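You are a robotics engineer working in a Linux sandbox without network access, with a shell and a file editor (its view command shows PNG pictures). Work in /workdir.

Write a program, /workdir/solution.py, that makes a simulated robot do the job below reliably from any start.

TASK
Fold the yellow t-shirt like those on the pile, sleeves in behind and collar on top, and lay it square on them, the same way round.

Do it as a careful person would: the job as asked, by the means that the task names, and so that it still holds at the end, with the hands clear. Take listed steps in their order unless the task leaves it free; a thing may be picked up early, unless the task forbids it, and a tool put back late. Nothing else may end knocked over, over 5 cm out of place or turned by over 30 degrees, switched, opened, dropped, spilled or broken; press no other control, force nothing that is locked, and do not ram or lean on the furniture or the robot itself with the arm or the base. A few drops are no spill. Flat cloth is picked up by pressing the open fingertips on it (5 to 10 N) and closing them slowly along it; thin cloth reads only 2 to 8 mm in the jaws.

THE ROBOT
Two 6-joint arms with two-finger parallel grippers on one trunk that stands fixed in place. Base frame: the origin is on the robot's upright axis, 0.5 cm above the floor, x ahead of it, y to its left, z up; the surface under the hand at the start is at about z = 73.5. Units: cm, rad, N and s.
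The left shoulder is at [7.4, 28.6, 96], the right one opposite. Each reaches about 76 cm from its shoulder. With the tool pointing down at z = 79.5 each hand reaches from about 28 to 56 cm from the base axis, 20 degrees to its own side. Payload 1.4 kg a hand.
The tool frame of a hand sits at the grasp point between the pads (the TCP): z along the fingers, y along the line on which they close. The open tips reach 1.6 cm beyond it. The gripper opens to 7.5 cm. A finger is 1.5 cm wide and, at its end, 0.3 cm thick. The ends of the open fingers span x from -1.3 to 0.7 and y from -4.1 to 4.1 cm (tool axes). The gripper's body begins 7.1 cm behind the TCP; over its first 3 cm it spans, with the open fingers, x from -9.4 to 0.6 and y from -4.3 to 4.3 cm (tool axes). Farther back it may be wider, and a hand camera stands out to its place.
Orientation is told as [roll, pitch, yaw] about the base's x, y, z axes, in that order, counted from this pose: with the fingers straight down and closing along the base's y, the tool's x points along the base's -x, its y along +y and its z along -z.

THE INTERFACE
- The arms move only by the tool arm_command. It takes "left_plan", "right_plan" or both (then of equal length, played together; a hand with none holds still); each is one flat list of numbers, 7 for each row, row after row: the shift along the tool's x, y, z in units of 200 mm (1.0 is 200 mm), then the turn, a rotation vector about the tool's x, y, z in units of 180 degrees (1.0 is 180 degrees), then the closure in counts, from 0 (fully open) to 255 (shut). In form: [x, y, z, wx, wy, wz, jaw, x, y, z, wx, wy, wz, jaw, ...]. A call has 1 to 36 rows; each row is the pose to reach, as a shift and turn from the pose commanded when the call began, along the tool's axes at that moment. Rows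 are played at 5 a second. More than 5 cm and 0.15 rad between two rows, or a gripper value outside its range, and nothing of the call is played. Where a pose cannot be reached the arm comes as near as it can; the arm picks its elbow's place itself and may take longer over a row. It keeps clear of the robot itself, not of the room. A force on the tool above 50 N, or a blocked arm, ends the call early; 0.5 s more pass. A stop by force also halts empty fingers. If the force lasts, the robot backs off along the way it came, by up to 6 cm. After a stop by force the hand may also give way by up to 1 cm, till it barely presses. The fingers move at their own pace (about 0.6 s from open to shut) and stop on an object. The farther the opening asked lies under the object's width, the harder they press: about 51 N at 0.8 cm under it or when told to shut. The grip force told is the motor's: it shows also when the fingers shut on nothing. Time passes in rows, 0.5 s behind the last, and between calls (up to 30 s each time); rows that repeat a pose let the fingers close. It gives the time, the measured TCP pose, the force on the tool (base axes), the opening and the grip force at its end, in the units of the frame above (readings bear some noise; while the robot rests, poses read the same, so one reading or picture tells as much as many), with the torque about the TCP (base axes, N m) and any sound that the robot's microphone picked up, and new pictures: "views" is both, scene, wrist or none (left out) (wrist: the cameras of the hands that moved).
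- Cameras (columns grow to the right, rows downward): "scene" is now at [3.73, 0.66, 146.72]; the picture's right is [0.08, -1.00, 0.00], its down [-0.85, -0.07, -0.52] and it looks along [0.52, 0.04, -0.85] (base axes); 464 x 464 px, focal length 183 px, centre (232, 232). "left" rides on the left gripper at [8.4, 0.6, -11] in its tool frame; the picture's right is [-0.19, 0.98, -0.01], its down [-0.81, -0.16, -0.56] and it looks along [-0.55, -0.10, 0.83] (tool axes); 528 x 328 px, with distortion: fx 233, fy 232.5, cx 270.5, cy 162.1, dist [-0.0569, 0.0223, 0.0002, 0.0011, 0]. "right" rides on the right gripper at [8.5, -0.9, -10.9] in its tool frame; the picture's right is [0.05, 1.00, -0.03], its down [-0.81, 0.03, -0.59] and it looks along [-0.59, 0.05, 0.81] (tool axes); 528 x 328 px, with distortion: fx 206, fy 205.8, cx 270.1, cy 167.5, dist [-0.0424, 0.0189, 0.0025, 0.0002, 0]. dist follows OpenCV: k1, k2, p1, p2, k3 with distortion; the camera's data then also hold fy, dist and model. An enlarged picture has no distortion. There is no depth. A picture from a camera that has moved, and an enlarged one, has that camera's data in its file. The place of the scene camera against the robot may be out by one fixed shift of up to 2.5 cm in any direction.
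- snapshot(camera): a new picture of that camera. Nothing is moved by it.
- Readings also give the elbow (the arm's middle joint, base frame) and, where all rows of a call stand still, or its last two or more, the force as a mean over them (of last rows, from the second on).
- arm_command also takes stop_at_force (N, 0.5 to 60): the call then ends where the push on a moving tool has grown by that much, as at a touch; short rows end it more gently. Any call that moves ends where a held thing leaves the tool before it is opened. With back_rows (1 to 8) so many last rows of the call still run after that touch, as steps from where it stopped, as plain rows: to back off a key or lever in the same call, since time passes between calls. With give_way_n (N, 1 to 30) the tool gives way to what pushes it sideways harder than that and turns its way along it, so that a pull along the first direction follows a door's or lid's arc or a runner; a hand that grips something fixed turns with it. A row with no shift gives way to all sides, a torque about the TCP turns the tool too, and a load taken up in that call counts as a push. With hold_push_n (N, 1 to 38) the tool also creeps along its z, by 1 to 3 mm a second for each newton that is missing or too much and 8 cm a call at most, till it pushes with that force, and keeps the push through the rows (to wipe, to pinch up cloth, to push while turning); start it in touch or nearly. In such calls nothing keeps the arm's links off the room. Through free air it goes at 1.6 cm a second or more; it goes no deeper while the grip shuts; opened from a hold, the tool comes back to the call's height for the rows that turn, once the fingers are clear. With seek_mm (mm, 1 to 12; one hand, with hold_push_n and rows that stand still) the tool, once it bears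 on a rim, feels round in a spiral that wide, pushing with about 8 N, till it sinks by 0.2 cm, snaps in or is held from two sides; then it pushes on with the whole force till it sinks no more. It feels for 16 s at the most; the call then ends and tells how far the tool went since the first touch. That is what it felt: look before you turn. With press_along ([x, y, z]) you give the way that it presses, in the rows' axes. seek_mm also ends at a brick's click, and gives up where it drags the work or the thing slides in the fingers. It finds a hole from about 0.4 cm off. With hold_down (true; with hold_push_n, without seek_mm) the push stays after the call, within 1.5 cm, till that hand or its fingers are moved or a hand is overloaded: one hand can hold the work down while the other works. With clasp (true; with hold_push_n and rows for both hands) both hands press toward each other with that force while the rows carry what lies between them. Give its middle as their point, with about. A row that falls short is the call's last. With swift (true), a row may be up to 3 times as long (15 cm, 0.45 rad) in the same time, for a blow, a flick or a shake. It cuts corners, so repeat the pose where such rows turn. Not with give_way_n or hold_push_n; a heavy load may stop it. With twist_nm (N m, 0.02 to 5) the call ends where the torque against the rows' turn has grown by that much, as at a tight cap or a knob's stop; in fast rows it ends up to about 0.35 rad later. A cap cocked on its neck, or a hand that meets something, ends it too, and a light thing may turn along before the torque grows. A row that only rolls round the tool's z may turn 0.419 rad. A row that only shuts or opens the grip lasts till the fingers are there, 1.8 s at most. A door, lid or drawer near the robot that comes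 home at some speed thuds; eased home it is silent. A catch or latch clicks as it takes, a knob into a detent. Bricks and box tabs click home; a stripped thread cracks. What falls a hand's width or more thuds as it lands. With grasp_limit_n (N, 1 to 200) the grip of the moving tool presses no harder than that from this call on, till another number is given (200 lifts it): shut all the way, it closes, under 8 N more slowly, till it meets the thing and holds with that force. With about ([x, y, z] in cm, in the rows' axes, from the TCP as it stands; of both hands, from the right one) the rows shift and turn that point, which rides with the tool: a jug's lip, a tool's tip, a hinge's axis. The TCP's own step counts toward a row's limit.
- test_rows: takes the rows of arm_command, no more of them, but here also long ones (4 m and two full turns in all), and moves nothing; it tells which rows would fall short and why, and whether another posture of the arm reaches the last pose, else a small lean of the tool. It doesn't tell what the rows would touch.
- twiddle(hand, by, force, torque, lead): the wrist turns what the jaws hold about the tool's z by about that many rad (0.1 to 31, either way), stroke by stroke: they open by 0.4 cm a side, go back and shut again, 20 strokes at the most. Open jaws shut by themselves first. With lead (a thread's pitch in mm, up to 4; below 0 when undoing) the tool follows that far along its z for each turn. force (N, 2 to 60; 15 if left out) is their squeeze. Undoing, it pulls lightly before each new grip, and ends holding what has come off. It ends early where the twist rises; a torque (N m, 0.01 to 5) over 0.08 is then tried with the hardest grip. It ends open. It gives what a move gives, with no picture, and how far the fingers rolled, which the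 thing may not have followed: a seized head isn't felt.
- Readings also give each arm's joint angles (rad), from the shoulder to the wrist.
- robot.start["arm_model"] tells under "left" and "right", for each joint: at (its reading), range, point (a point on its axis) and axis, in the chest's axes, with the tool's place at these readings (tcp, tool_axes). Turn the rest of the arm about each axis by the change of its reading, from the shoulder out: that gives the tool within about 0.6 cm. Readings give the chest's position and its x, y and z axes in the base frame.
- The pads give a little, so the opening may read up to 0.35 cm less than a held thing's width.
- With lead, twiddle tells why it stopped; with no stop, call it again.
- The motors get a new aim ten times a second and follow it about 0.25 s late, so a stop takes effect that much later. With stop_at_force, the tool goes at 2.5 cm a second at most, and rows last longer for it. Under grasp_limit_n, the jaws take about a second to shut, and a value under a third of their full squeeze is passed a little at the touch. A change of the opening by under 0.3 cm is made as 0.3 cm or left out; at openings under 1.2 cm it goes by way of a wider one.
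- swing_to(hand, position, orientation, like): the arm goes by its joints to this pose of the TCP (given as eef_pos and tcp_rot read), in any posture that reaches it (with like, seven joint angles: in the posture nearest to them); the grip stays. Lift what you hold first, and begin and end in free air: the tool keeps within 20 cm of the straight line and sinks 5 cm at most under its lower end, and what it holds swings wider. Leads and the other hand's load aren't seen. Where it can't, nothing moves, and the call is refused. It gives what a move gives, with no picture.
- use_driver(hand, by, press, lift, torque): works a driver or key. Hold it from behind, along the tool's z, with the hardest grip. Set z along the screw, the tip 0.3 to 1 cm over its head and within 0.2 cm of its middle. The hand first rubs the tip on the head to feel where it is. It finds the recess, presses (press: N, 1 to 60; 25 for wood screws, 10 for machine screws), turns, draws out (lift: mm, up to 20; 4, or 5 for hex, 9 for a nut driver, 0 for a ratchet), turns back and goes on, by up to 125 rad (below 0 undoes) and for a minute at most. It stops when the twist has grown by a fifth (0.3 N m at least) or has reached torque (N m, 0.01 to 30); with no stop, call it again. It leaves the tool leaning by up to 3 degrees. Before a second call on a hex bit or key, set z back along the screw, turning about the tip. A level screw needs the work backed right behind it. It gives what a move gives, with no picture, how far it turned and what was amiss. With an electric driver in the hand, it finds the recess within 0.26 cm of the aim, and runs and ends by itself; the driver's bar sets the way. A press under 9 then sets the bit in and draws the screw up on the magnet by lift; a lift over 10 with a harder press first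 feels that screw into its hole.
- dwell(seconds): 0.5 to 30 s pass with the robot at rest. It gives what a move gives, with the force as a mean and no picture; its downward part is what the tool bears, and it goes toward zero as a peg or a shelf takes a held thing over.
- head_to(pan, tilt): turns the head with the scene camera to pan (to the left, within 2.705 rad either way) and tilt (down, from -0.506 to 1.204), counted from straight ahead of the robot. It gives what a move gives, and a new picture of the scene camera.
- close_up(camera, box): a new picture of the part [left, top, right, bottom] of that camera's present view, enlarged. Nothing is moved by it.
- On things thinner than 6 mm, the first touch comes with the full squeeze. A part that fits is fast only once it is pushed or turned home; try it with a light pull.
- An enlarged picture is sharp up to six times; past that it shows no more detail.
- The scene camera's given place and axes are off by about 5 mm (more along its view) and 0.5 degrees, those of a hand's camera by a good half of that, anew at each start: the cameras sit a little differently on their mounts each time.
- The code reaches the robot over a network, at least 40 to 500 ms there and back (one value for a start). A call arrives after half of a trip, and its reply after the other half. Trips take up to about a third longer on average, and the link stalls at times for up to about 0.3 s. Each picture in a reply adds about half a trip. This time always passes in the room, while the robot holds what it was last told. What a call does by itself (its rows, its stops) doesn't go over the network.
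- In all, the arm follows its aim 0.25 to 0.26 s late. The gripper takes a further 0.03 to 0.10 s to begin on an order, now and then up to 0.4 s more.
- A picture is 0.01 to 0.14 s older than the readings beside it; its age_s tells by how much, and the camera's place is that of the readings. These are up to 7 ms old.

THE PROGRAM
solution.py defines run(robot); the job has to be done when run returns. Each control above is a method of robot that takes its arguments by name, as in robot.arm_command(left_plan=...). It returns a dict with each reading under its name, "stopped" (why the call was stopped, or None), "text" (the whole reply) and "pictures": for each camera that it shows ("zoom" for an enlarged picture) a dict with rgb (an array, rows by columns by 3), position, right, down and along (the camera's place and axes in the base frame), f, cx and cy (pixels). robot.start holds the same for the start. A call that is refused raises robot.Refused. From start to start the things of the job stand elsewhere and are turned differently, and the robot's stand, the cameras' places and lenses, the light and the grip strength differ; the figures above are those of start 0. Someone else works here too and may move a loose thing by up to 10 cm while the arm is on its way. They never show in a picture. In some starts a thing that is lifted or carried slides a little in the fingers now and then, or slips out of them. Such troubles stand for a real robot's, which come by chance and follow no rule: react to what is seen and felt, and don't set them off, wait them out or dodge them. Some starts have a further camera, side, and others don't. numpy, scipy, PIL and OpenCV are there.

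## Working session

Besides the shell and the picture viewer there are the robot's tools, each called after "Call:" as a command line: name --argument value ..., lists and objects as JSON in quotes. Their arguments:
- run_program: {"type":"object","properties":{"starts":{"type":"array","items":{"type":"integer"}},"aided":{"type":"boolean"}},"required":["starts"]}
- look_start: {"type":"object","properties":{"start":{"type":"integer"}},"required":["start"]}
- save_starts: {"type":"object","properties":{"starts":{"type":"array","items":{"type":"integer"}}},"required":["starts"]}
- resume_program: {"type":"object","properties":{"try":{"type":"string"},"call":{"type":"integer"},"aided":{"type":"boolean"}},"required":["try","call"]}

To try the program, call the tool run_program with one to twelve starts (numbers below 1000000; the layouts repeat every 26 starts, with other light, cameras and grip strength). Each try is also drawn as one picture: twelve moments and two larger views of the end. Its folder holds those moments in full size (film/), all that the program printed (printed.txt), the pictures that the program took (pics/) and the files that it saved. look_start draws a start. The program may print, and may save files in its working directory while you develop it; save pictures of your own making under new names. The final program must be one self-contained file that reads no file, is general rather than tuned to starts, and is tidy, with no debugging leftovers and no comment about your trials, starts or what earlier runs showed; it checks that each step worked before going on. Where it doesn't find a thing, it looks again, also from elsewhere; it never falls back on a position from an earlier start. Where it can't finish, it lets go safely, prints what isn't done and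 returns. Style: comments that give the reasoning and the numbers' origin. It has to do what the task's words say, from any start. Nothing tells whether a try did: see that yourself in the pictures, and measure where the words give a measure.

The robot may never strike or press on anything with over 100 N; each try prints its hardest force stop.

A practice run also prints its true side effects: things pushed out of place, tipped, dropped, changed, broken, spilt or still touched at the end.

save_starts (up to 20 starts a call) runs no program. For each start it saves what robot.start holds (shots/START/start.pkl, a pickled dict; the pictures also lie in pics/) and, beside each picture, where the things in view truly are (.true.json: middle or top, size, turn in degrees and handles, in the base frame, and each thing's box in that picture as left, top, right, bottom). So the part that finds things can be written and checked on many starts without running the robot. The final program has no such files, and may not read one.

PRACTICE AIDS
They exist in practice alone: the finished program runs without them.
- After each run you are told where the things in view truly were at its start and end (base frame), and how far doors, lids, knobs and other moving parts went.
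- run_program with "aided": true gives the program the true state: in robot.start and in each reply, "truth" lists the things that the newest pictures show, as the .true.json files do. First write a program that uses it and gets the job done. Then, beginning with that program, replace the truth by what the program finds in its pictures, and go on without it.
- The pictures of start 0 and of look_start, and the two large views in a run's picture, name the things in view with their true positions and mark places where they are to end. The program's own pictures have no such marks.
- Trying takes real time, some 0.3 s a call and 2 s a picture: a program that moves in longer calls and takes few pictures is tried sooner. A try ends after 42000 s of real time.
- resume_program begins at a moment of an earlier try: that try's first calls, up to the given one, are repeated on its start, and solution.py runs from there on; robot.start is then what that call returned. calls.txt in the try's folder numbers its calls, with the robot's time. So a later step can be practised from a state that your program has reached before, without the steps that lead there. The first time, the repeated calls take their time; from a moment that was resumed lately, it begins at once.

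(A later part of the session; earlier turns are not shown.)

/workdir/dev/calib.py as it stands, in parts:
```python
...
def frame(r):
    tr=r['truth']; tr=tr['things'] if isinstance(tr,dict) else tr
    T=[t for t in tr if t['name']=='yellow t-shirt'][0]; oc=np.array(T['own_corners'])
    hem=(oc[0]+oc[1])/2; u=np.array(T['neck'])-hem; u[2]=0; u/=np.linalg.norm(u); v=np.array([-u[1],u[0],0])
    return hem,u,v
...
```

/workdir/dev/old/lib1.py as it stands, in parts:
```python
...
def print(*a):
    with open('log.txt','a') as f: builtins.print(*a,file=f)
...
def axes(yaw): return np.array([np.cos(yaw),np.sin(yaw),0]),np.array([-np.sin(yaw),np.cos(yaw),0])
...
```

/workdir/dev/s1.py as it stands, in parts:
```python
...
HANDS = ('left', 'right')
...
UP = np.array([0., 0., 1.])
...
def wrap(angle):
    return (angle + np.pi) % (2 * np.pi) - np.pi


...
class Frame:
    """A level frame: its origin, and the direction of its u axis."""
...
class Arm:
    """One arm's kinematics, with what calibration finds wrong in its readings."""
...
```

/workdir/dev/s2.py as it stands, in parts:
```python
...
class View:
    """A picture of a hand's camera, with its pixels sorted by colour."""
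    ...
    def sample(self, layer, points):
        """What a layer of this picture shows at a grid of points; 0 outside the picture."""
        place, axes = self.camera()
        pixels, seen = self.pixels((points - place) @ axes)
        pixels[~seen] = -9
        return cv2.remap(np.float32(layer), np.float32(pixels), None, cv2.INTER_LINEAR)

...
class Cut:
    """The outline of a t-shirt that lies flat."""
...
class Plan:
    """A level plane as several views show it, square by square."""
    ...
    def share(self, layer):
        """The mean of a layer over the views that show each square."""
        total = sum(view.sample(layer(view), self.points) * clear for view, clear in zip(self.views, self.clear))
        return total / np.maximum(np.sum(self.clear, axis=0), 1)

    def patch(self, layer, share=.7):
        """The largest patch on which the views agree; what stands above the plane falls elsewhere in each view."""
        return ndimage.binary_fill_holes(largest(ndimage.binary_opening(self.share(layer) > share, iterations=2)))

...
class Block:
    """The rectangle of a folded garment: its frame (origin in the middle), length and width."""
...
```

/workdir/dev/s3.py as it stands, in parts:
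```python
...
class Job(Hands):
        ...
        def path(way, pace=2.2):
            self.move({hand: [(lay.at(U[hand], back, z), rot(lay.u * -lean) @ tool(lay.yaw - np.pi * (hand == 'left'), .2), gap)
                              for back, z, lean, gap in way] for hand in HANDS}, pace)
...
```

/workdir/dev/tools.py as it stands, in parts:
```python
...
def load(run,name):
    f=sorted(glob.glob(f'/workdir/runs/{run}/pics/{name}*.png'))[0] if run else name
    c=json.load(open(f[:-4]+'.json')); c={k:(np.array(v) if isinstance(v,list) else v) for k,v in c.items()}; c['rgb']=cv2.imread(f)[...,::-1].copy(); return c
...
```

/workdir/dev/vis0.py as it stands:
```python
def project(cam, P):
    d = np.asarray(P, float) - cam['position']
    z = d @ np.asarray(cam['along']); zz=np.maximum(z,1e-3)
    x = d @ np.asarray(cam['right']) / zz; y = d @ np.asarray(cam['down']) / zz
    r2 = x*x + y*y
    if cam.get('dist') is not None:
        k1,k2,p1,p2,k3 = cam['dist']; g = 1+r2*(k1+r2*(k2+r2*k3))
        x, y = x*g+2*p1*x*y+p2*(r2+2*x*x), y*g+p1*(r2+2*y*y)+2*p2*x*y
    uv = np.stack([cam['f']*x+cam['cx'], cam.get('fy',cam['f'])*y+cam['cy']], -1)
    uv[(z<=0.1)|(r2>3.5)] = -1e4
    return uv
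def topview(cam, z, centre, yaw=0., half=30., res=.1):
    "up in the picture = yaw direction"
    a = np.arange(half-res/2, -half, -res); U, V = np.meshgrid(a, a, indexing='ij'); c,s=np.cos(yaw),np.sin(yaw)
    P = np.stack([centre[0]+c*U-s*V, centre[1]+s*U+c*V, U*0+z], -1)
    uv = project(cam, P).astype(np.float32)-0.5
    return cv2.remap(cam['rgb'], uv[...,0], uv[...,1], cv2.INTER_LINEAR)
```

```bash
cd /workdir/dev; cat s3.py; cat dbg.py; cat v.py; cat tools.py
```

```text
# ---------------------------------------------------------------- the job

class Job(Hands):

    def calibrate(self):
        """Find the flat shirt, the table's height and the arms' errors."""
        self.table = 73.5
        for arm in self.arm.values():
            arm.MARGIN = Arm.MARGIN + [0, 0, 0, .2, 0, 0]
        views = []
        # x, y (to the hand's own side), height, yaw, tilt, roll
        tour = [(33, 20, 20, -.8, .2, 0), (42, 17, 20, -1.57, 0, 0), (54, 12, 17, -2, .1, 0), (48, -5, 14, -1.4, 0, 0), (44, -14, 15, .8, 0, 0),
                (32, -8, 13, .5, .2, 0), (31, 2, 22, 0, .3, 0), (44, 4, 18, 0, 0, 0), (34, 14, 14, 0, .1, -.4)]
        for hand, other in (HANDS, HANDS[::-1]):
            self.move({other: [self.aside(other)]}, 4.5)
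            for x, y, z, yaw, tilt, roll in tour:
                s = SIDE[hand]
                self.move({hand: [(np.array([x, y * s, self.table + z]), tool(yaw * s, tilt, roll * s), OPEN)]}, 4.5)
                views.append(self.look(hand))
        views = [view for view in views if len(view.outline()) > 30]
        shirt, self.cut, misses = adjust(views, self.table)
        self.table = shirt.origin[2] - .3
        for arm in self.arm.values():
            arm.MARGIN = Arm.MARGIN
            arm.wish = (*arm.fingertips(arm.guess), OPEN, 0.)
            log(np.degrees(arm.error[:6]), arm.error[6:12])  #dbg
        log('SHIRT', shirt.origin, np.degrees(shirt.yaw), self.cut.length, self.cut.side, misses)  #dbg
        return shirt

    def aside(self, hand):
        return np.array([32, 34 * SIDE[hand], self.table + 24]), tool(-.6 * SIDE[hand], .2), OPEN

    def survey(self, middle):
        """Look at the shirt with both hands, from the sides and from the front."""
        middle = np.array([*middle[:2], self.table + .4])
        views = []
        for x, y, yaw, tilt in ((0, 15, -1.57, 0), (-12, 13, -.3, .15)):
            self.move({hand: [(middle + [x, y * SIDE[hand], 22], tool(yaw * SIDE[hand], tilt), OPEN)] for hand in HANDS}, 4.5)
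            views += [self.look(hand) for hand in HANDS]
        plan = Plan(views, middle, 33)
        plan.shirt = plan.patch(lambda view: view.yellow | view.printed)
        return plan

    def set_down(self, spots, opening, force):
        """Press the open fingertips on each hand's spot (point, axes)."""
        self.move({hand: [(point + UP * 7, turn, opening)] for hand, (point, turn) in spots.items()}, 4.5)
        self.move({hand: [(point + UP * 1.8, turn, opening)] for hand, (point, turn) in spots.items()}, 1.8)
        # Friction leaves the joints some millimetres short of their aim, as the readings show.
        spots = {hand: (point + (point - self.where(hand)[0]) * [.8, .8, 0], turn) for hand, (point, turn) in spots.items()}
        self.move({hand: [(*spot, opening), (*spot, opening, force)] for hand, spot in spots.items()}, 1)
        return spots

    def pinch(self, spots, opening=4.5, force=8.):
        spots = self.set_down(spots, opening, force)
        self.move({hand: [(*spot, gap, force) for gap in (*np.arange(opening - .6, 1.2, -.6), 0)] for hand, spot in spots.items()})
        for hand in spots: keep(self, 'pinch_' + hand, self.look(hand).rgb)  #dbg

    def slide(self, start, goal, places, force=3.):
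        """Slide what lies in one frame to another under the open fingertips; places: hand -> (u, v, z)."""
        swing = wrap(goal.yaw - start.yaw)

        def pose(hand, part):
            half_way = start.toward(goal, .5).at(*places[hand]) - self.arm[hand].points[0]
            return start.toward(goal, part).at(*places[hand]), tool(np.arctan2(half_way[1], half_way[0]) + swing * (part - .5), .1)

        self.set_down({hand: pose(hand, 0) for hand in places}, OPEN, force)
        self.move({hand: [(*pose(hand, part), OPEN, force) for part in np.linspace(0, 1, 17)[1:]] for hand in places}, 2.5)
        self.move({hand: [(pose(hand, 1)[0] + UP * z, pose(hand, 1)[1], OPEN) for z in (2, 9)] for hand in places})

    def look_at_pile(self):
        views = []
        self.move({'left': [self.aside('left')]}, 4.5)
        for x, y, yaw in ((36, -28, -1.3), (32, -42, -.2)):
            self.move({'right': [(np.array([x, y, self.table + 26]), tool(yaw, .2), OPEN)]}, 4.5)
            views.append(self.look('right'))
        plan = Plan(views, np.array([40, -40, self.table + 3]), 35)
        middle = plan.points[plan.patch(lambda view: view.teal, .4)].mean(0)
        out = np.arctan2(middle[1] + 30, middle[0] - 6)
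        views = []
        for yaw in out + np.array([-1.6, 0, 1.6]):
            self.move({'right': [(Frame(middle, yaw).at(-4, 0, 19), tool(yaw, -.1), OPEN)]}, 4.5)
            views.append(self.look('right'))
        draw(self, 'pile', Plan(views, middle, 18)); mark(self, 'pile')  #dbg

    def turn_over(self, shirt):
        middle = Frame(shirt.at(20), shirt.yaw)
        goal = Frame([45, 2, middle.origin[2]], np.radians(85))
        self.slide(middle, goal, {'left': (8, 11, 0), 'right': (-10, -10, 0)})
        plan = self.survey(goal.origin)
        shirt = self.cut.place(plan.edge(plan.shirt)[::3], [goal.yaw])
        w = 8.7
        U = {'left': 33, 'right': 2.5}
        spots = {'left': (shirt.at(U['left'], w), tool(shirt.yaw - np.pi, .2)), 'right': (shirt.at(U['right'], w), tool(shirt.yaw, .2))}
        draw(self, 'turned', plan, [s[0] for s in spots.values()]); mark(self, 'turned')  #dbg
        self.pinch(spots, *[(4.5, 8), (5.5, 8), (3.5, 8)][VAR % 3])
        lay = Frame([59, -18, self.table], np.pi / 2)

        def path(way, pace=2.2):
            self.move({hand: [(lay.at(U[hand], back, z), rot(lay.u * -lean) @ tool(lay.yaw - np.pi * (hand == 'left'), .2), gap)
                              for back, z, lean, gap in way] for hand in HANDS}, pace)
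        b = lay.local(spots['left'][0])[1]
        self.move({hand: [(p + UP * 3, R, 0)] for hand, (p, R) in spots.items()}, 2)
        path([(b - 5, 15, .2, 0), (b - 5, 26, .5, 0), (20, 38, .75, 0), (31, 38, .75, 0),
              (30, 34, .7, 0), (26, 30, .6, 0), (18, 20, .4, 0), (9, 9, .3, 0), (3, 3.5, .3, 0), (0, 1.5, .3, 0)])
        path([(0, 1.7, .3, 3), (-1, 4, .3, 3.5), (-1, 10, .3, 4)])
        plan = self.survey([45, 2])
        edge = plan.edge(plan.shirt)
        edge = edge[lay.local(edge)[:, 1] > 3]
        return plan, self.cut.place(edge[::3], [lay.yaw], Frame(lay.at(0, w, .3), lay.yaw))

    def fold_side(self, plan, shirt):
        local = shirt.local(plan.points[plan.shirt])
        sleeve = local[local[:, 0] > 24]
        out = sleeve @ [.3, 1, 0]
        tip = sleeve[out > out.max() - 2.5].mean(0)
        hem = local[np.abs(local[:, 0] - 2) < .5][:, 1].max()
        uv = {'left': tip[:2], 'right': (2, hem - 1.3)}
        R0 = {hand: tool(shirt.yaw - np.pi * (hand == 'left'), .2) for hand in HANDS}
        spots = {hand: (shirt.at(*uv[hand]), R0[hand]) for hand in HANDS}
        draw(self, 'laid', plan, [s[0] for s in spots.values()] + [shirt.at(*c) for c in self.cut.corners]); mark(self, 'laid')  #dbg
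        far = np.percentile(local[:, 1], 2)
        line = 8.9
        log('far', far, 'line', line, uv)
        self.pinch(spots, 4, 8)
        ways = {}
        for hand, (u, v) in uv.items():
            r = v - line
            ways[hand] = [(shirt.at(u, line + (r - 1.5 * np.sin(a)) * np.cos(a) + 1.5 * a / np.pi, (.7 * r - 1) * np.sin(a) + 1.5 * min(1, a)), rot(shirt.u * .1 * a) @ R0[hand], 0)
                          for a in np.linspace(0, np.pi, 9)[1:]]
        self.move(ways, 2)
        for hand in spots: keep(self, 'over_' + hand, self.look(hand).rgb)  #dbg
        self.move({hand: [(way[-1][0] - shirt.v * d + UP * z, way[-1][1], gap) for d, z, gap in ((1, .3, 2.5), (4.5, .6, 2.5), (4.5, 9, 3))] for hand, way in ways.items()}, 2)
        plan = self.survey([48, 2]); peek(self, 'stripz', (50, 0), 24)
        draw(self, 'strip', plan); mark(self, 'strip')  #dbg
        return Block(plan, plan.shirt, shirt.yaw)

    def fold_across(self, strip):
        log('strip', strip.length, strip.width)
        goal = Frame([45, 0, self.table + .4], np.pi + .08)
        self.slide(strip.frame, goal, {'left': (9, -4, .6), 'right': (-10, 4, .3)})
        plan = self.survey(goal.origin)
        strip = Block(plan, plan.shirt, np.pi)
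        f = strip.frame
        end = 1 if VAR % 2 == 0 else -1
        log('strip', strip.length, strip.width, f.origin, np.degrees(f.yaw))
        ways, spots = {}, {}
        for hand in HANDS:
            s = -SIDE[hand]
            v = strip.reach(1, s, end * (strip.length / 2 - 3.5)) - s * 1.5
            edge = strip.reach(0, end, v)
            u = edge - end * 1.3
            spots[hand] = f.at(u, v, .2), tool(f.yaw - np.pi, 0 if end > 0 else .5)
            to = -u + strip.reach(0, -1, v) + strip.length / 2
            high = [7, 11][VAR // 2 % 2]
            ways[hand] = [(f.at((u + to) / 2 + (u - to) / 2 * (1 - .15 * np.sin(a)) * np.cos(a), v - s * .7, (high - 2) * np.sin(a) ** .7 + 2 * min(1, a)),
                           tool(f.yaw - np.pi, .25 - .25 * end * np.cos(a)), 0) for a in np.linspace(0, np.pi, 11)[1:]]
        draw(self, 'strip2', plan, [s[0] for s in spots.values()]); mark(self, 'strip2')  #dbg
        self.pinch(spots, 4, 8)
        self.move({h: w[:6] for h, w in ways.items()}, 2)
        keep(self, 'mid_left', self.look('left').rgb)  #dbg
        self.move({h: w[6:] for h, w in ways.items()}, 2)
        keep(self, 'end_left', self.look('left').rgb)  #dbg
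        self.move({hand: [(way[-1][0] - f.u * end * d + UP * z, way[-1][1], gap) for d, z, gap in ((.3, .3, 2.5), (1, 2, 2.5), (1, 9, 3))] for hand, way in ways.items()}, 2)
        plan = self.survey(f.at(-end * 4)); peek(self, 'bundlez', f.at(-end * 10), 16)
        draw(self, 'bundle', plan); mark(self, 'bundle')  #dbg
        return Block(plan, plan.shirt, f.yaw + np.pi), end

    def carry(self, bundle, end):
        f = bundle.frame
        log('bundle', bundle.length, bundle.width, f.origin, np.degrees(f.yaw))
        spots, V = {}, {}
        for hand in HANDS:
            s = SIDE[hand]
            V[hand] = v = bundle.reach(1, s, -end * (bundle.length / 2 - 2.5)) - s * 1.5
            spots[hand] = f.at(bundle.reach(0, -end, v) + end * 1.3, v, .4), tool(f.yaw, .1)
        self.pinch(spots, 4.5, 8)
        g = Frame([28, 0, self.table], 0) if end > 0 else Frame([40, 0, self.table], 0)
        way = [(14, 6), (3, 5), (0, 2)] if end > 0 else [(0, 12), (-8, 23), (19, 23), (18, 18), (10, 10), (3, 4), (0, 2)]
        self.move({hand: [(p + UP * 3, R, 0)] for hand, (p, R) in spots.items()}, 2)
        for part in (way[:2], way[2:]):
            self.move({hand: [(g.at(u, V[hand] - SIDE[hand] * .5, z), tool(0, .2), 0) for u, z in part] for hand in HANDS}, 2)
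            keep(self, 'carry_left', self.look('left').rgb)  #dbg
        self.move({hand: [(g.at(u, V[hand], z), tool(0, .2), 3) for u, z in ((0, 2.3), (-1, 4), (-1, 10))] for hand in HANDS}, 2)
        plan = self.survey([44, 0]); peek(self, 'endz', g.at(9), 16)
        draw(self, 'end', plan); mark(self, 'end')  #dbg
        bundle = Block(plan, plan.shirt, 0); log('bundle', bundle.length, bundle.width)

    def work(self):
        shirt = self.calibrate()
        self.look_at_pile()
        self.carry(*self.fold_across(self.fold_side(*self.turn_over(shirt))))


# ======== development only
import pickle, time, traceback, builtins, os
np.set_printoptions(precision=1, suppress=True, linewidth=200)
def log(*a):
    with open('log.txt','a') as f: builtins.print(*a,file=f)
class Spy:
    def __init__(s,robot): s.r=robot; s.start=robot.start; s.Refused=robot.Refused; s.n=0; s.rec=[]; s.t0=time.time(); s.cam=robot.start.get('pictures',{}).get('scene')
    def __getattr__(s,name):
        def f(**kw):
            r=getattr(s.r,name)(**kw); s.n+=1
            tag='/'.join([x.name for x in traceback.extract_stack() if x.name not in('f','move','play')][-2:])
            s.rec.append({**{k:v for k,v in r.items() if k!='pictures'},'n':s.n,'tag':tag,'call':name,'kw':{k:v for k,v in kw.items() if 'plan' not in k}})
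            if name=='arm_command':
                o=f'{s.n} {tag} [{time.time()-s.t0:.0f}s t={r["time"]}] {r["stopped"] or ""}'
                for h in HANDS:
                    if h+'_plan' in kw:
                        a=JOB.arm[h]; p,R=a.fingertips(a.angles(r)); o+=f" |{h[0]} {p-UP*getattr(JOB,'table',0)} lean{np.degrees(np.arccos(-R[2,2])):.0f} lev{np.degrees(R[2,1]):.0f} F{np.array(r[h+'_ft_force'])} o{r[h+'_opening']}"
                log(o,[l for l in r['text'].split('\n') if not l.startswith(('left_','right_','time','chest','head')) and 'times;' not in l and 'allow a turn' not in l] or '')
            return r
        return f
def peek(job,name,P=(45,0),half=30):
    s=job.robot
    if 'head pan, tilt' not in job.reading: return
    if s.cam is None: s.cam=s.snapshot(camera='scene')['pictures']['scene']
    c=s.cam; d=np.array([*P[:2],job.table])-c['position']; z=d@c['along']; u,v=c['f']*(d@c['right'])/z+c['cx'],c['f']*(d@c['down'])/z+c['cy']; r=half*c['f']/z
    r=s.close_up(camera='scene',box=[int(max(0,u-r)),int(max(0,v-r)),int(min(464,u+r)),int(min(464,v+r))])
    keep(job,name,r['pictures']['zoom']['rgb'])
def keep(job,name,im): cv2.imwrite(f'd{job.robot.n:03d}_{name}.jpg',np.uint8(np.clip(im,0,255))[...,::-1])
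def mark(job,name):
    pickle.dump({'n':job.robot.n,'aim':{h:job.arm[h].aim for h in HANDS},'error':{h:job.arm[h].error for h in HANDS},'table':job.table,'half':job.cut.half},open(f'mark_{name}.pkl','wb')); log('MARK',name,job.robot.n)
def draw(job,name,plan,pts=()):
    num=0; den=1e-9
    for v in plan.views:
        w=(v.sample(v.clear,plan.points)>.99)/np.linalg.norm(plan.points-v.camera()[0],axis=2)**8*40.**8; num=num+v.sample(v.rgb,plan.points)*w[...,None]; den=den+w
    im=np.uint8(num/den[...,None]).copy()
    if hasattr(plan,'shirt'): cv2.drawContours(im,cv2.findContours(np.uint8(plan.shirt),cv2.RETR_EXTERNAL,cv2.CHAIN_APPROX_NONE)[0],-1,(255,255,255),1)
    for p in pts: cv2.drawMarker(im,tuple(int(round(x)) for x in ((plan.points[0,0]-p)/plan.CELL)[1::-1]),(255,0,0),0,7,1)
    keep(job,name,im)
def run(robot):
    global JOB,VAR
    spy=Spy(robot)
    VAR=STARTS.get(tuple(robot.start['left_eef_pos'][:2]),-1) if 'arm_model' in robot.start else -1
    try:
        JOB=Job(spy); JOB.work()
    except Exception as e:
        log(traceback.format_exc()); print('EXC',repr(e))
    pickle.dump(spy.rec,open('log.pkl','wb')); pickle.dump({k:v for k,v in robot.start.items() if k!='pictures'},open('start.pkl','wb'))
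STARTS= {(26.86, 4.27): 0, (32.57, 7.96): 1, (35.49, 16.42): 2, (30.75, 13.39): 3, (31.64, 28.26): 4, (30.54, 13.29): 5, (30.35, 13.64): 6, (24.93, 10.76): 7, (26.92, 4.16): 8, (31.41, 10.91): 9, (34.96, 18.08): 10, (35.11, 18.19): 11, (32.19, 8.54): 12, (36.13, 15.66): 13, (26.75, 4.66): 14, (35.78, 16.88): 15, (31.4, 11.17): 16, (32.13, 9.55): 17, (35.4, 17.77): 18, (32.23, 8.47): 19, (36.18, 15.88): 20, (30.84, 12.51): 21, (32.55, 7.9): 22, (29.97, 14.63): 23, (28.6, 17.53): 24, (29.91, 14.93): 25}
import sys; from tools import *
# v.py cols H pattern...
ims=[]
for pat in sys.argv[3:]:
    for f in sorted(glob.glob('/workdir/runs/'+pat)):
        im=cv2.imread(f)[...,::-1]; H=int(sys.argv[2]); im=cv2.resize(im,(int(im.shape[1]*H/im.shape[0]),H),interpolation=cv2.INTER_AREA if H<im.shape[0] else cv2.INTER_CUBIC)
        cv2.putText(im,f.split('start')[-1][:-4],(3,12),0,0.42,(255,0,0),1); ims.append(im)
show(ims,int(sys.argv[1]))
import glob,os
exec(open('/workdir/dev/lib0.py').read()); exec(open('/workdir/dev/vis0.py').read())
def load(run,name):
    f=sorted(glob.glob(f'/workdir/runs/{run}/pics/{name}*.png'))[0] if run else name
    c=json.load(open(f[:-4]+'.json')); c={k:(np.array(v) if isinstance(v,list) else v) for k,v in c.items()}; c['rgb']=cv2.imread(f)[...,::-1].copy(); return c
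def grid(im,res,step=5):
    im=im.copy(); n=im.shape[0]; h=n//2; k=int(round(step/res))
    for i in range(h%k,n,k):
        for j in range(h%k,n,k): cv2.drawMarker(im,(i,j),(255,0,0) if i==h and j==h else (255,255,255),0,5,1)
    return im
def show(ims,cols=3):
    H=max(i.shape[0] for i in ims)
    ims=[np.pad(i,((0,H-i.shape[0]),(0,0),(0,0))) for i in ims]
    rows=[np.hstack(ims[i:i+cols]) for i in range(0,len(ims),cols)]; W=max(r.shape[1] for r in rows)
    cv2.imwrite('/workdir/dev/v.png',np.vstack([np.pad(r,((0,0),(0,W-r.shape[1]),(0,0))) for r in rows])[...,::-1])
def pics(run,kind): return [os.path.basename(f)[:-4] for f in sorted(glob.glob(f'/workdir/runs/{run}/pics/*_{kind}.png'))]
def raw(run,name,H=300,crop=None):
    im=cv2.imread(glob.glob(f'/workdir/runs/{run}/{name if "/" in name else "pics/"+name}*.png')[0])[...,::-1]
    if crop: im=im[crop[1]:crop[3],crop[0]:crop[2]]
    im=cv2.resize(im,(int(im.shape[1]*H/im.shape[0]),H),interpolation=cv2.INTER_AREA if H<im.shape[0] else cv2.INTER_CUBIC)
    cv2.putText(im,run.split('start')[-1]+' '+name,(3,12),0,0.4,(255,0,0),1); return im
```

```bash
cd /workdir/dev; ls ../runs; ls ../runs/013_start3; python v.py 5 300 '013_start[0346]/d*_pile.jpg' '013_start0/d*_turned.jpg' '013_start[0346]/d*_laid.jpg' '013_start3/d*_turned.jpg' '013_start[0346]/d*_strip.jpg' '013_start3/d*stripz.jpg'; cat ../runs/013_start3/log.txt | tail -45 | cut -c1-230
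```

```text
002_start0
004_start0
005_start21
005_start5
005_start6
006_start21
006_start5
006_start6
007_start21
007_start5
007_start6
008_start0
008_start12
008_start2
008_start21
008_start3
008_start5
008_start7
008_start9
009_start1
009_start12
009_start21
009_start22
009_start3
009_start7
010_start0
010_start21
010_start5
010_start7
011_start0
011_start1
011_start2
011_start21
011_start3
011_start4
011_start5
011_start7
012_start0
012_start5
013_start0
013_start1
013_start2
013_start3
013_start4
013_start5
013_start6
013_start7
014_start3
015_start3
calls.txt
d049_pile.jpg
d060_turned.jpg
d065_pinch_left.jpg
d066_pinch_right.jpg
d076_laid.jpg
d081_pinch_left.jpg
d082_pinch_right.jpg
d084_over_left.jpg
d085_over_right.jpg
d093_strip.jpg
d093_stripz.jpg
d104_strip2.jpg
d109_pinch_left.jpg
d110_pinch_right.jpg
film
film.png
log.pkl
log.txt
mark_laid.pkl
mark_pile.pkl
mark_strip.pkl
mark_strip2.pkl
mark_turned.pkl
pics
printed.txt
solution.py
start.pkl
71 turn_over/survey [350s t=101.2]  |l [45.3 16.9 21.9] lean1 lev1 F[ 2.4 -0.6  1.5] o7.49 |r [ 45.5 -12.9  22.1] lean4 lev-4 F[2.6 1.3 1.9] o7.49 
74 turn_over/survey [353s t=104.1]  |l [33.1 14.9 22.2] lean8 lev-0 F[ 3.1 -1.4  1.8] o7.49 |r [ 33.1 -11.1  22.1] lean8 lev0 F[1.8 0.1 0.4] o7.49 
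MARK laid 76
far -4.963863282398929 line 8.9 {'left': array([29.3, 19.9]), 'right': (2, np.float64(13.69954617479363))}
77 pinch/set_down [355s t=107.0]  |l [36.3 11.2  7.9] lean12 lev0 F[ 0.7 -0.6  0.8] o3.99 |r [ 41.4 -16.4   7.6] lean11 lev-0 F[-2.2 -0.2  0.6] o3.99 
78 pinch/set_down [356s t=108.2]  |l [36.5 11.1  2.8] lean12 lev1 F[ 0.1 -0.1  1.8] o3.99 |r [ 42.1 -16.2   2.7] lean11 lev-1 F[ 1.2 -0.1 -0.2] o3.99 
79 pinch/set_down [364s t=109.3]  |l [35.6 11.6  0.2] lean11 lev-0 F[0.  0.6 6.1] o3.99 |r [ 41.5 -16.3   0.7] lean11 lev-0 F[-1.2 -0.3 10.1] o3.99 
80 fold_side/pinch [385s t=111.5]  |l [35.8 11.5  0.2] lean11 lev0 F[-0.5  1.   6.1] o0.32 |r [ 41.8 -16.2   0.6] lean11 lev-1 F[-0.1  0.6  7.7] o0.35 
83 work/fold_side [431s t=115.5]  |l [56.6 10.5  2.4] lean16 lev-2 F[-2.7  0.1  0.7] o0.32 |r [ 49.7 -16.3   2.3] lean19 lev15 F[-3.1 -0.4  1.3] o0.35 
86 work/fold_side [451s t=118.0]  |l [60.9 10.5  9.7] lean22 lev9 F[ 2.6 -0.7 -1.1] o2.83 |r [ 54.1 -16.6   9.8] lean16 lev4 F[3.2 1.  0.9] o2.83 
87 fold_side/survey [452s t=119.5]  |l [48.1 16.9 22. ] lean3 lev3 F[ 3.7 -1.   1.4] o7.49 |r [ 48.5 -12.8  22. ] lean7 lev-6 F[ 1.2  0.1 -0.1] o7.49 
90 fold_side/survey [454s t=122.3]  |l [36.2 14.9 22.2] lean8 lev-1 F[ 2.5 -0.8  0.4] o7.49 |r [ 36.1 -11.   22.3] lean8 lev0 F[3.2 2.1 2.2] o7.49 
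MARK strip 93
strip 37.725975601626615 13.534611737722285
94 slide/set_down [458s t=125.2]  |l [57.7  9.9  8.7] lean12 lev7 F[ 1.7 -1.3  0.5] o7.49 |r [49.2 -8.5  8. ] lean6 lev0 F[-1.6 -0.9 -1. ] o7.49 
95 slide/set_down [458s t=126.4]  |l [58.   9.7  3.8] lean11 lev6 F[ 1.6 -1.8  0.3] o7.49 |r [49.4 -8.4  3.4] lean6 lev1 F[1.1 1.5 1. ] o7.49 
96 slide/set_down [467s t=127.6]  |l [57.6 10.1  1.1] lean9 lev4 F[ 3.2 -1.5  3.6] o7.49 |r [49.2 -8.8  0.8] lean6 lev0 F[-1.8 -0.9  2.1] o7.49 
97 fold_across/slide [519s t=131.5]  |l [36.4  3.4  0.7] lean6 lev-0 F[ 1.8 -0.7  2.5] o7.49 |r [55.1 -4.7  1.2] lean12 lev-6 F[ 0.  -2.2  6.5] o7.49 
98 fold_across/slide [530s t=132.9]  |l [35.6  3.6  9.4] lean6 lev1 F[-0.3  0.  -0.4] o7.49 |r [55.1 -3.6  8.7] lean16 lev-8 F[-1.4 -1.  -0.7] o7.49 
99 fold_across/survey [532s t=136.5]  |l [45.  14.7 21.6] lean1 lev1 F[-1.5 -1.1  0. ] o7.49 |r [ 45.1 -14.6  21.9] lean3 lev-3 F[3.4 1.6 0. ] o7.49 
102 fold_across/survey [534s t=139.2]  |l [33.  12.9 22.3] lean8 lev-0 F[ 1.5 -0.9  0.8] o7.49 |r [ 33.1 -13.1  22.3] lean8 lev0 F[2.6 0.7 1.8] o7.49 
strip 37.79474029737846 12.903283214000973 [46.6 -1.1 73.8] 170.4456651954421
MARK strip2 104
105 pinch/set_down [537s t=142.2]  |l [63.8  0.7  8.2] lean36 lev-2 F[-4.   2.4  0.2] o3.99 |r [63.4 -9.2  8.9] lean32 lev2 F[2.4 0.6 0.3] o3.99 
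106 pinch/set_down [538s t=143.4]  |l [64.5  0.4  3.7] lean36 lev-2 F[0.5 0.1 0.8] o3.99 |r [62.8 -9.5  2.7] lean29 lev0 F[-0.8 -0.1  1. ] o3.99 
107 pinch/set_down [548s t=144.8]  |l [64.2  0.7  0.9] lean34 lev-2 F[ 1.2 -0.7  8.5] o3.99 |r [63.2 -9.2  1. ] lean29 lev1 F[0.4 0.1 9.3] o3.99 
108 fold_across/pinch [626s t=152.0]  |l [64.3  0.1  1.1] lean35 lev-3 F[-0.3 -0.3  7.1] o0.32 |r [63.5 -8.6  1. ] lean30 lev3 F[-0.4  0.6 10.7] o0.56 
111 work/fold_across [651s t=153.7]  |l [63.6  0.2  1.2] lean34 lev-3 F[ 2.2 -3.   4.3] o0.32 |r [62.5 -8.7  1.3] lean28 lev1 F[-0.8  0.8  1.8] o0.32 ['left hand out of reach, approached as far as the arm can: row 2 (row 2: the ar
Traceback (most recent call last):
  File "solution.py", line 654, in run
    JOB=Job(spy); JOB.work()
                  ~~~~~~~~^^
  File "solution.py", line 608, in work
    self.carry(*self.fold_across(self.fold_side(*self.turn_over(shirt))))
                ~~~~~~~~~~~~~~~~^^^^^^^^^^^^^^^^^^^^^^^^^^^^^^^^^^^^^^^^
  File "solution.py", line 576, in fold_across
    self.move({h: w[:6] for h, w in ways.items()}, 2)
    ~~~~~~~~~^^^^^^^^^^^^^^^^^^^^^^^^^^^^^^^^^^^^^^^^
  File "solution.py", line 170, in move
    self.play({hand: rows[hand][first:first + 36] for hand in ways}, options)
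    ~~~~~~~~~^^^^^^^^^^^^^^^^^^^^^^^^^^^^^^^^^^^^^^^^^^^^^^^^^^^^^^^^^^^^^^^^
  File "solution.py", line 186, in play
    raise Failed(f'a move ended early: {short}')
<run_path>.Failed: a move ended early: a pose was out of reach
```

View /workdir/dev/v.png

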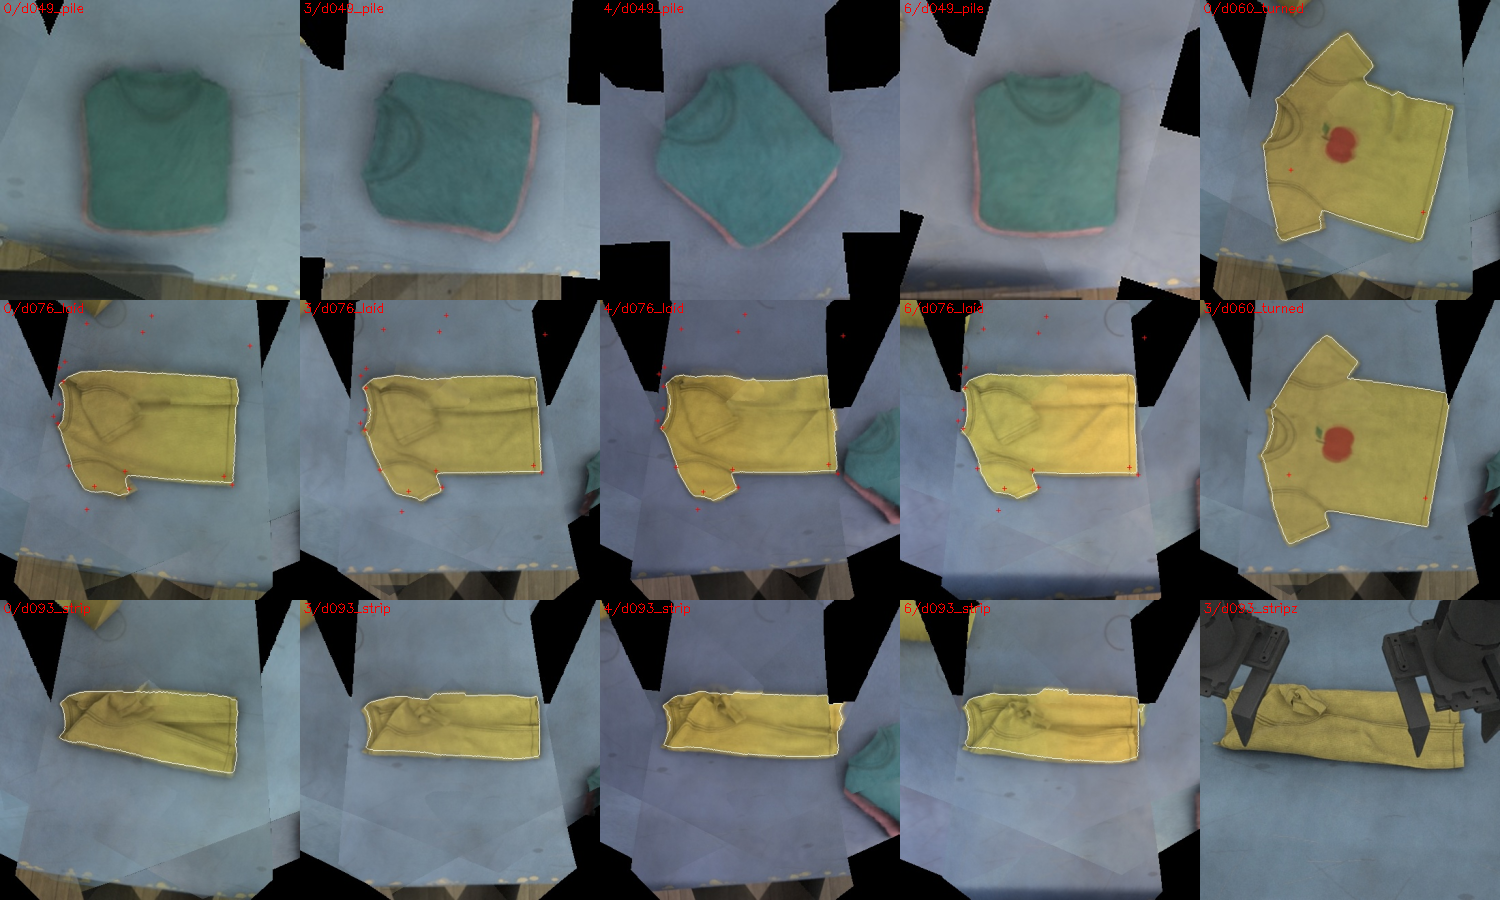

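View /workdir/start0/pics/000_scene.png

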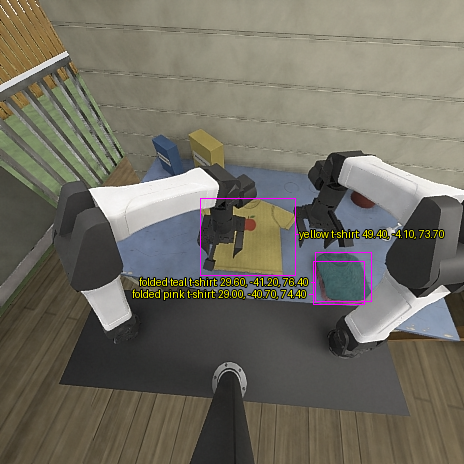

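```bash
cd /workdir/dev; ls ../runs/013_start3/film; python v.py 3 330 '013_start3/d08[1-5]*.jpg' '013_start3/d1[01][09]*.jpg'
```

```text
00_0s.png
01_13s.png
02_26s.png
03_37s.png
04_49s.png
05_61s.png
06_78s.png
07_94s.png
08_107s.png
09_122s.png
10_139s.png
11_154s.png
```

View /workdir/dev/v.png

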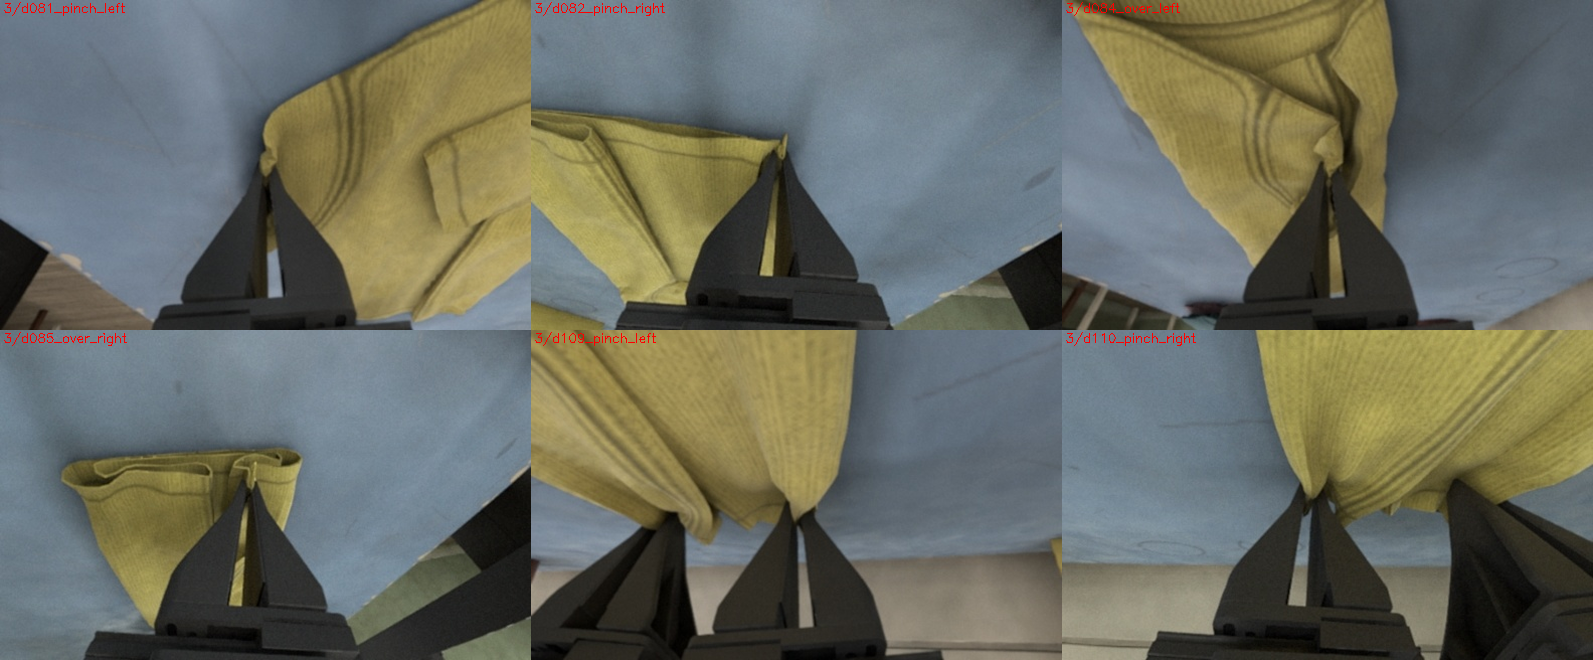

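```bash
cd /workdir/dev; ls ../runs/013_start3/pics | head -80 | tr '\n' ' '; sed -n 1,6p ../runs/013_start3/calls.txt | cut -c1-150; cat ../runs/013_start3/pics/*2*_right.json | head -c 600; cat t.py
```

```text
000_left.json 000_left.png 000_right.json 000_right.png 000_scene.json 000_scene.png 003_left.json 003_left.png 006_left.json 006_left.png 008_left.json 008_left.png 010_left.json 010_left.png 013_left.json 013_left.png 015_left.json 015_left.png 017_left.json 017_left.png 019_left.json 019_left.png 022_left.json 022_left.png 025_right.json 025_right.png 027_right.json 027_right.png 030_right.json 030_right.png 032_right.json 032_right.png 035_right.json 035_right.png 037_right.json 037_right.png 039_right.json 039_right.png 041_right.json 041_right.png 044_right.json 044_right.png 048_right.json 048_right.png 050_right.json 050_right.png 053_right.json 053_right.png 055_right.json 055_right.png 058_right.json 058_right.png 067_left.json 067_left.png 068_right.json 068_right.png 071_left.json 071_left.png 072_right.json 072_right.png 079_left.json 079_left.png 080_right.json 080_right.png 088_left.json 088_left.png 089_right.json 089_right.png 091_left.json 091_left.png 092_right.json 092_right.png 098_left.json 098_left.png 099_right.json 099_right.png 102_left.json 102_left.png 103_right.json 103_right.png 1 2.0 s arm_command
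2 4.1 s arm_command
3 4.2 s snapshot
4 6.0 s arm_command
5 6.0 s snapshot
6 7.5 s arm_command
{"position": [26.46, -28.04, 104.09], "right": [-0.8229, 0.5681, -0.0019], "down": [0.3995, 0.5812, 0.709], "along": [0.4039, 0.5828, -0.7053], "f": 241.0, "cx": 256.7, "cy": 165.0, "fy": 241.2, "dist": [-0.0007, -0.0132, 0.0009, 0.0008, 0], "model": "radial", "age_s": 0.095}{"position": [42.19, -25.39, 105.76], "right": [-0.9885, -0.1514, -0.007], "down": [-0.1285, 0.8127, 0.5683], "along": [-0.0804, 0.5626, -0.8228], "f": 241.0, "cx": 256.7, "cy": 165.0, "fy": 241.2, "dist": [-0.0007, -0.0132, 0.0009, 0.0008, 0], "model": "radial", "age_s": 0.067}{"position": [45.17, -5.43, 98.17], "right": exec(open('../solution.py').read())
st=pickle.load(open('../shots/0/start.pkl','rb')); a=Arm(st,'left')
np.set_printoptions(precision=2)
for ro in (-.4,0):
  for x in range(40,74,4):
    y,z,yaw,t,r=11,2,-1.57,.2,ro
    t0=time.process_time(); P=np.array([x,y,73.5+z]); q=a.solve(P,tool(yaw,t,r)); p,R=a.fingertips(q); print(x,q,p-P,np.degrees(rotvec(R@tool(yaw,t,r).T)),'%.0fms'%(1e3*(time.process_time()-t0)))
```

```bash
cd /workdir/dev; cat > replay.py <<'EOF'
import glob,json,pickle,os
for f in ('s1.py','s2.py'): exec(open('/workdir/dev/'+f).read())
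from tools import show
np.set_printoptions(precision=2,suppress=True,linewidth=200)
class Run:
    def __init__(s,name):
        s.d=f'/workdir/runs/{name}/'; s.start=pickle.load(open(s.d+'start.pkl','rb')); s.rec=pickle.load(open(s.d+'log.pkl','rb'))
        s.arm={h:Arm(s.start,h) for h in HANDS}
        m=pickle.load(open(sorted(glob.glob(s.d+'mark_*.pkl'))[0],'rb')); s.table=m['table']; s.cut=Cut(m['half'])
        for h in HANDS: s.arm[h].error=m['error'][h]
        s.shots=[]; reading=dict(s.start)
        files={h:sorted(glob.glob(s.d+f'pics/*_{h}.png'))[1:] for h in HANDS}
        for r in s.rec:
            if r['call']=='arm_command': reading={**reading,**r}
            if r['call']=='snapshot' and r['kw']['camera'] in HANDS: s.shots.append((r['n'],r['tag'],r['kw']['camera'],files[r['kw']['camera']].pop(0),reading))
    def view(s,shot):
        n,tag,h,f,reading=shot; c=json.load(open(f[:-4]+'.json')); c['rgb']=cv2.imread(f)[...,::-1].copy(); return View(c,reading,s.arm[h])
    def before(s,name,k,i=0):
        n=int(os.path.basename(sorted(glob.glob(s.d+f'd[0-9][0-9][0-9]_{name}.jpg'))[i])[1:4])
        return [s.view(x) for x in [x for x in s.shots if x[0]<=n][-k:]]
def picture(plan):
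    return np.uint8(np.dstack([plan.share(lambda v:v.rgb[...,i]) for i in range(3)])).copy()
def dot(im,plan,p,col=(255,0,0)): cv2.drawMarker(im,tuple(int(round(x)) for x in ((plan.points[0,0]-p)/plan.CELL)[1::-1]),col,0,7,1)
EOF
cat > t.py <<'EOF'
from replay import *
ims=[]
for k in range(8):
    r=Run(f'013_start{k}'); views=r.before('pile',5)
    plan=Plan(views[:2],np.array([40,-40,r.table+3]),35); mid=plan.points[plan.patch(lambda v:v.teal,.4)].mean(0)
    # height by agreement
    out=[]
    for h in np.arange(1.5,5.1,.5):
        plan=Plan(views[2:],np.array([*mid[:2],r.table+h]),18); sh=plan.share(lambda v:v.teal); out.append(int((sh>.8).sum()*.15**2))
    plan=Plan(views[2:],mid,18); patch=plan.patch(lambda v:v.teal)
    fits=[Block(plan,patch,y) for y in (0,.8)]; b=min(fits,key=lambda b:np.ptp(b.points[:,0])*np.ptp(b.points[:,1]))
    sc=[]
    for q in range(4):
        f=Frame(b.frame.origin+UP*.7,b.frame.yaw+q*np.pi/2); L=(b.length,b.width)[q%2]
        a,rad=np.meshgrid(np.linspace(-1,1,40),np.arange(2,8,.1))
        tot=0
        for v in views[2:]:
            best=0
            for dv in (-.5,0,.5):
                pts=f.origin+np.dstack([L/2-rad*np.cos(a),dv+rad*np.sin(a),0*a])@f.axes.T
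                prof=v.sample(v.shade,pts); prof=np.median(ndimage.gaussian_filter1d(prof,6,axis=0)-ndimage.gaussian_filter1d(prof,1.5,axis=0),axis=1); best=max(best,prof.max())
            tot+=best
        sc.append(tot)
    q=int(np.argmax(sc)); print(k,b.frame.origin,round(np.degrees(wrap(b.frame.yaw+q*np.pi/2)),1),np.array(sc)*100,np.roll([b.length,b.width],q),out)
    t=json.load(open(f'/workdir/shots/{k}/pics/000_scene.true.json')); t=t if isinstance(t,list) else t.get('things',t); print('   ',[x for x in t if 'teal' in str(x)])
EOF
python t.py
```

```text
0 [ 27.09 -41.5   76.44] 1.8 [12.64  2.82  2.33  2.56] [18.52 16.53] [297, 295, 293, 288, 281, 270, 256, 243]
    [{'name': 'folded teal t-shirt', 'centre': [29.6, -41.2, 76.4], 'corners': [[20.2, -48.3, 76.1], [37.7, -49.4, 77.0], [36.6, -32.7, 77.0], [19.3, -35.4, 76.4]], 'top_z': 77.4, 'box': [315, 252, 371, 301]}]
1 [ 35.96 -48.29  75.89] -25.9 [ 4.6   2.96  4.41 14.12] [18.26 16.83] [295, 295, 294, 291, 283, 269, 254, 239]
    [{'name': 'folded teal t-shirt', 'centre': [36.0, -47.8, 76.0], 'corners': [[38.8, -58.8, 76.7], [46.2, -43.9, 76.6], [30.0, -37.6, 76.0], [24.2, -49.1, 75.7]], 'top_z': 77.0, 'box': [298, 189, 340, 231]}]
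2 [ 36.77 -38.71  76.06] -28.9 [14.14  3.76  2.95  4.08] [18.05 16.56] [286, 286, 286, 283, 275, 263, 249, 234]
    [{'name': 'folded teal t-shirt', 'centre': [36.2, -37.6, 76.7], 'corners': [[38.7, -48.8, 77.3], [46.7, -34.1, 77.3], [30.6, -27.1, 76.6], [24.3, -38.5, 76.4]], 'top_z': 77.7, 'box': [305, 212, 352, 260]}]
3 [ 33.81 -36.23  76.36] 78.7 [ 2.98 14.14  4.67  2.99] [17.95 16.51] [308, 305, 297, 283, 268, 253, 237, 223]
    [{'name': 'folded teal t-shirt', 'centre': [33.7, -35.5, 77.0], 'corners': [[38.1, -46.5, 76.7], [43.6, -29.9, 77.6], [27.3, -26.6, 77.6], [25.4, -43.9, 77.0]], 'top_z': 78.0, 'box': [317, 214, 374, 268]}]
4 [ 40.47 -29.89  76.12] 46.2 [13.38  3.9   3.03  2.69] [18.14 16.47] [310, 305, 298, 285, 270, 256, 241, 228]
    [{'name': 'folded teal t-shirt', 'centre': [40.4, -29.0, 76.7], 'corners': [[38.3, -40.7, 76.4], [51.8, -29.6, 77.4], [39.7, -18.1, 77.3], [28.9, -31.8, 76.7]], 'top_z': 77.7, 'box': [315, 222, 368, 273]}]
5 [ 34.2  -35.05  76.02] 4.1 [13.3   3.69  2.87  3.5 ] [17.79 16.42] [293, 291, 286, 278, 265, 251, 235, 221]
    [{'name': 'folded teal t-shirt', 'centre': [33.1, -34.7, 76.7], 'corners': [[23.7, -41.9, 76.4], [41.2, -42.9, 77.4], [42.6, -28.5, 77.3], [22.8, -29.0, 76.7]], 'top_z': 77.7, 'box': [315, 221, 382, 279]}]
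6 [ 31.49 -39.9   76.8 ] -0.6 [14.33  2.7   2.39  3.7 ] [18.14 16.65] [300, 299, 296, 288, 276, 262, 248, 233]
    [{'name': 'folded teal t-shirt', 'centre': [33.0, -38.6, 77.7], 'corners': [[40.5, -47.3, 78.4], [40.4, -30.6, 78.3], [23.1, -32.3, 77.7], [23.2, -45.2, 77.4]], 'top_z': 78.7, 'box': [322, 218, 384, 272]}]
7 [ 43.68 -40.95  76.73] 74.8 [ 2.83 13.22  2.68  2.72] [17.91 16.44] [312, 303, 293, 281, 267, 252, 237, 222]
    [{'name': 'folded teal t-shirt', 'centre': [44.0, -40.1, 77.5], 'corners': [[47.6, -51.4, 77.2], [54.3, -35.3, 78.2], [38.2, -30.8, 78.1], [35.1, -48.0, 77.5]], 'top_z': 78.5, 'box': [317, 184, 370, 232]}]
```

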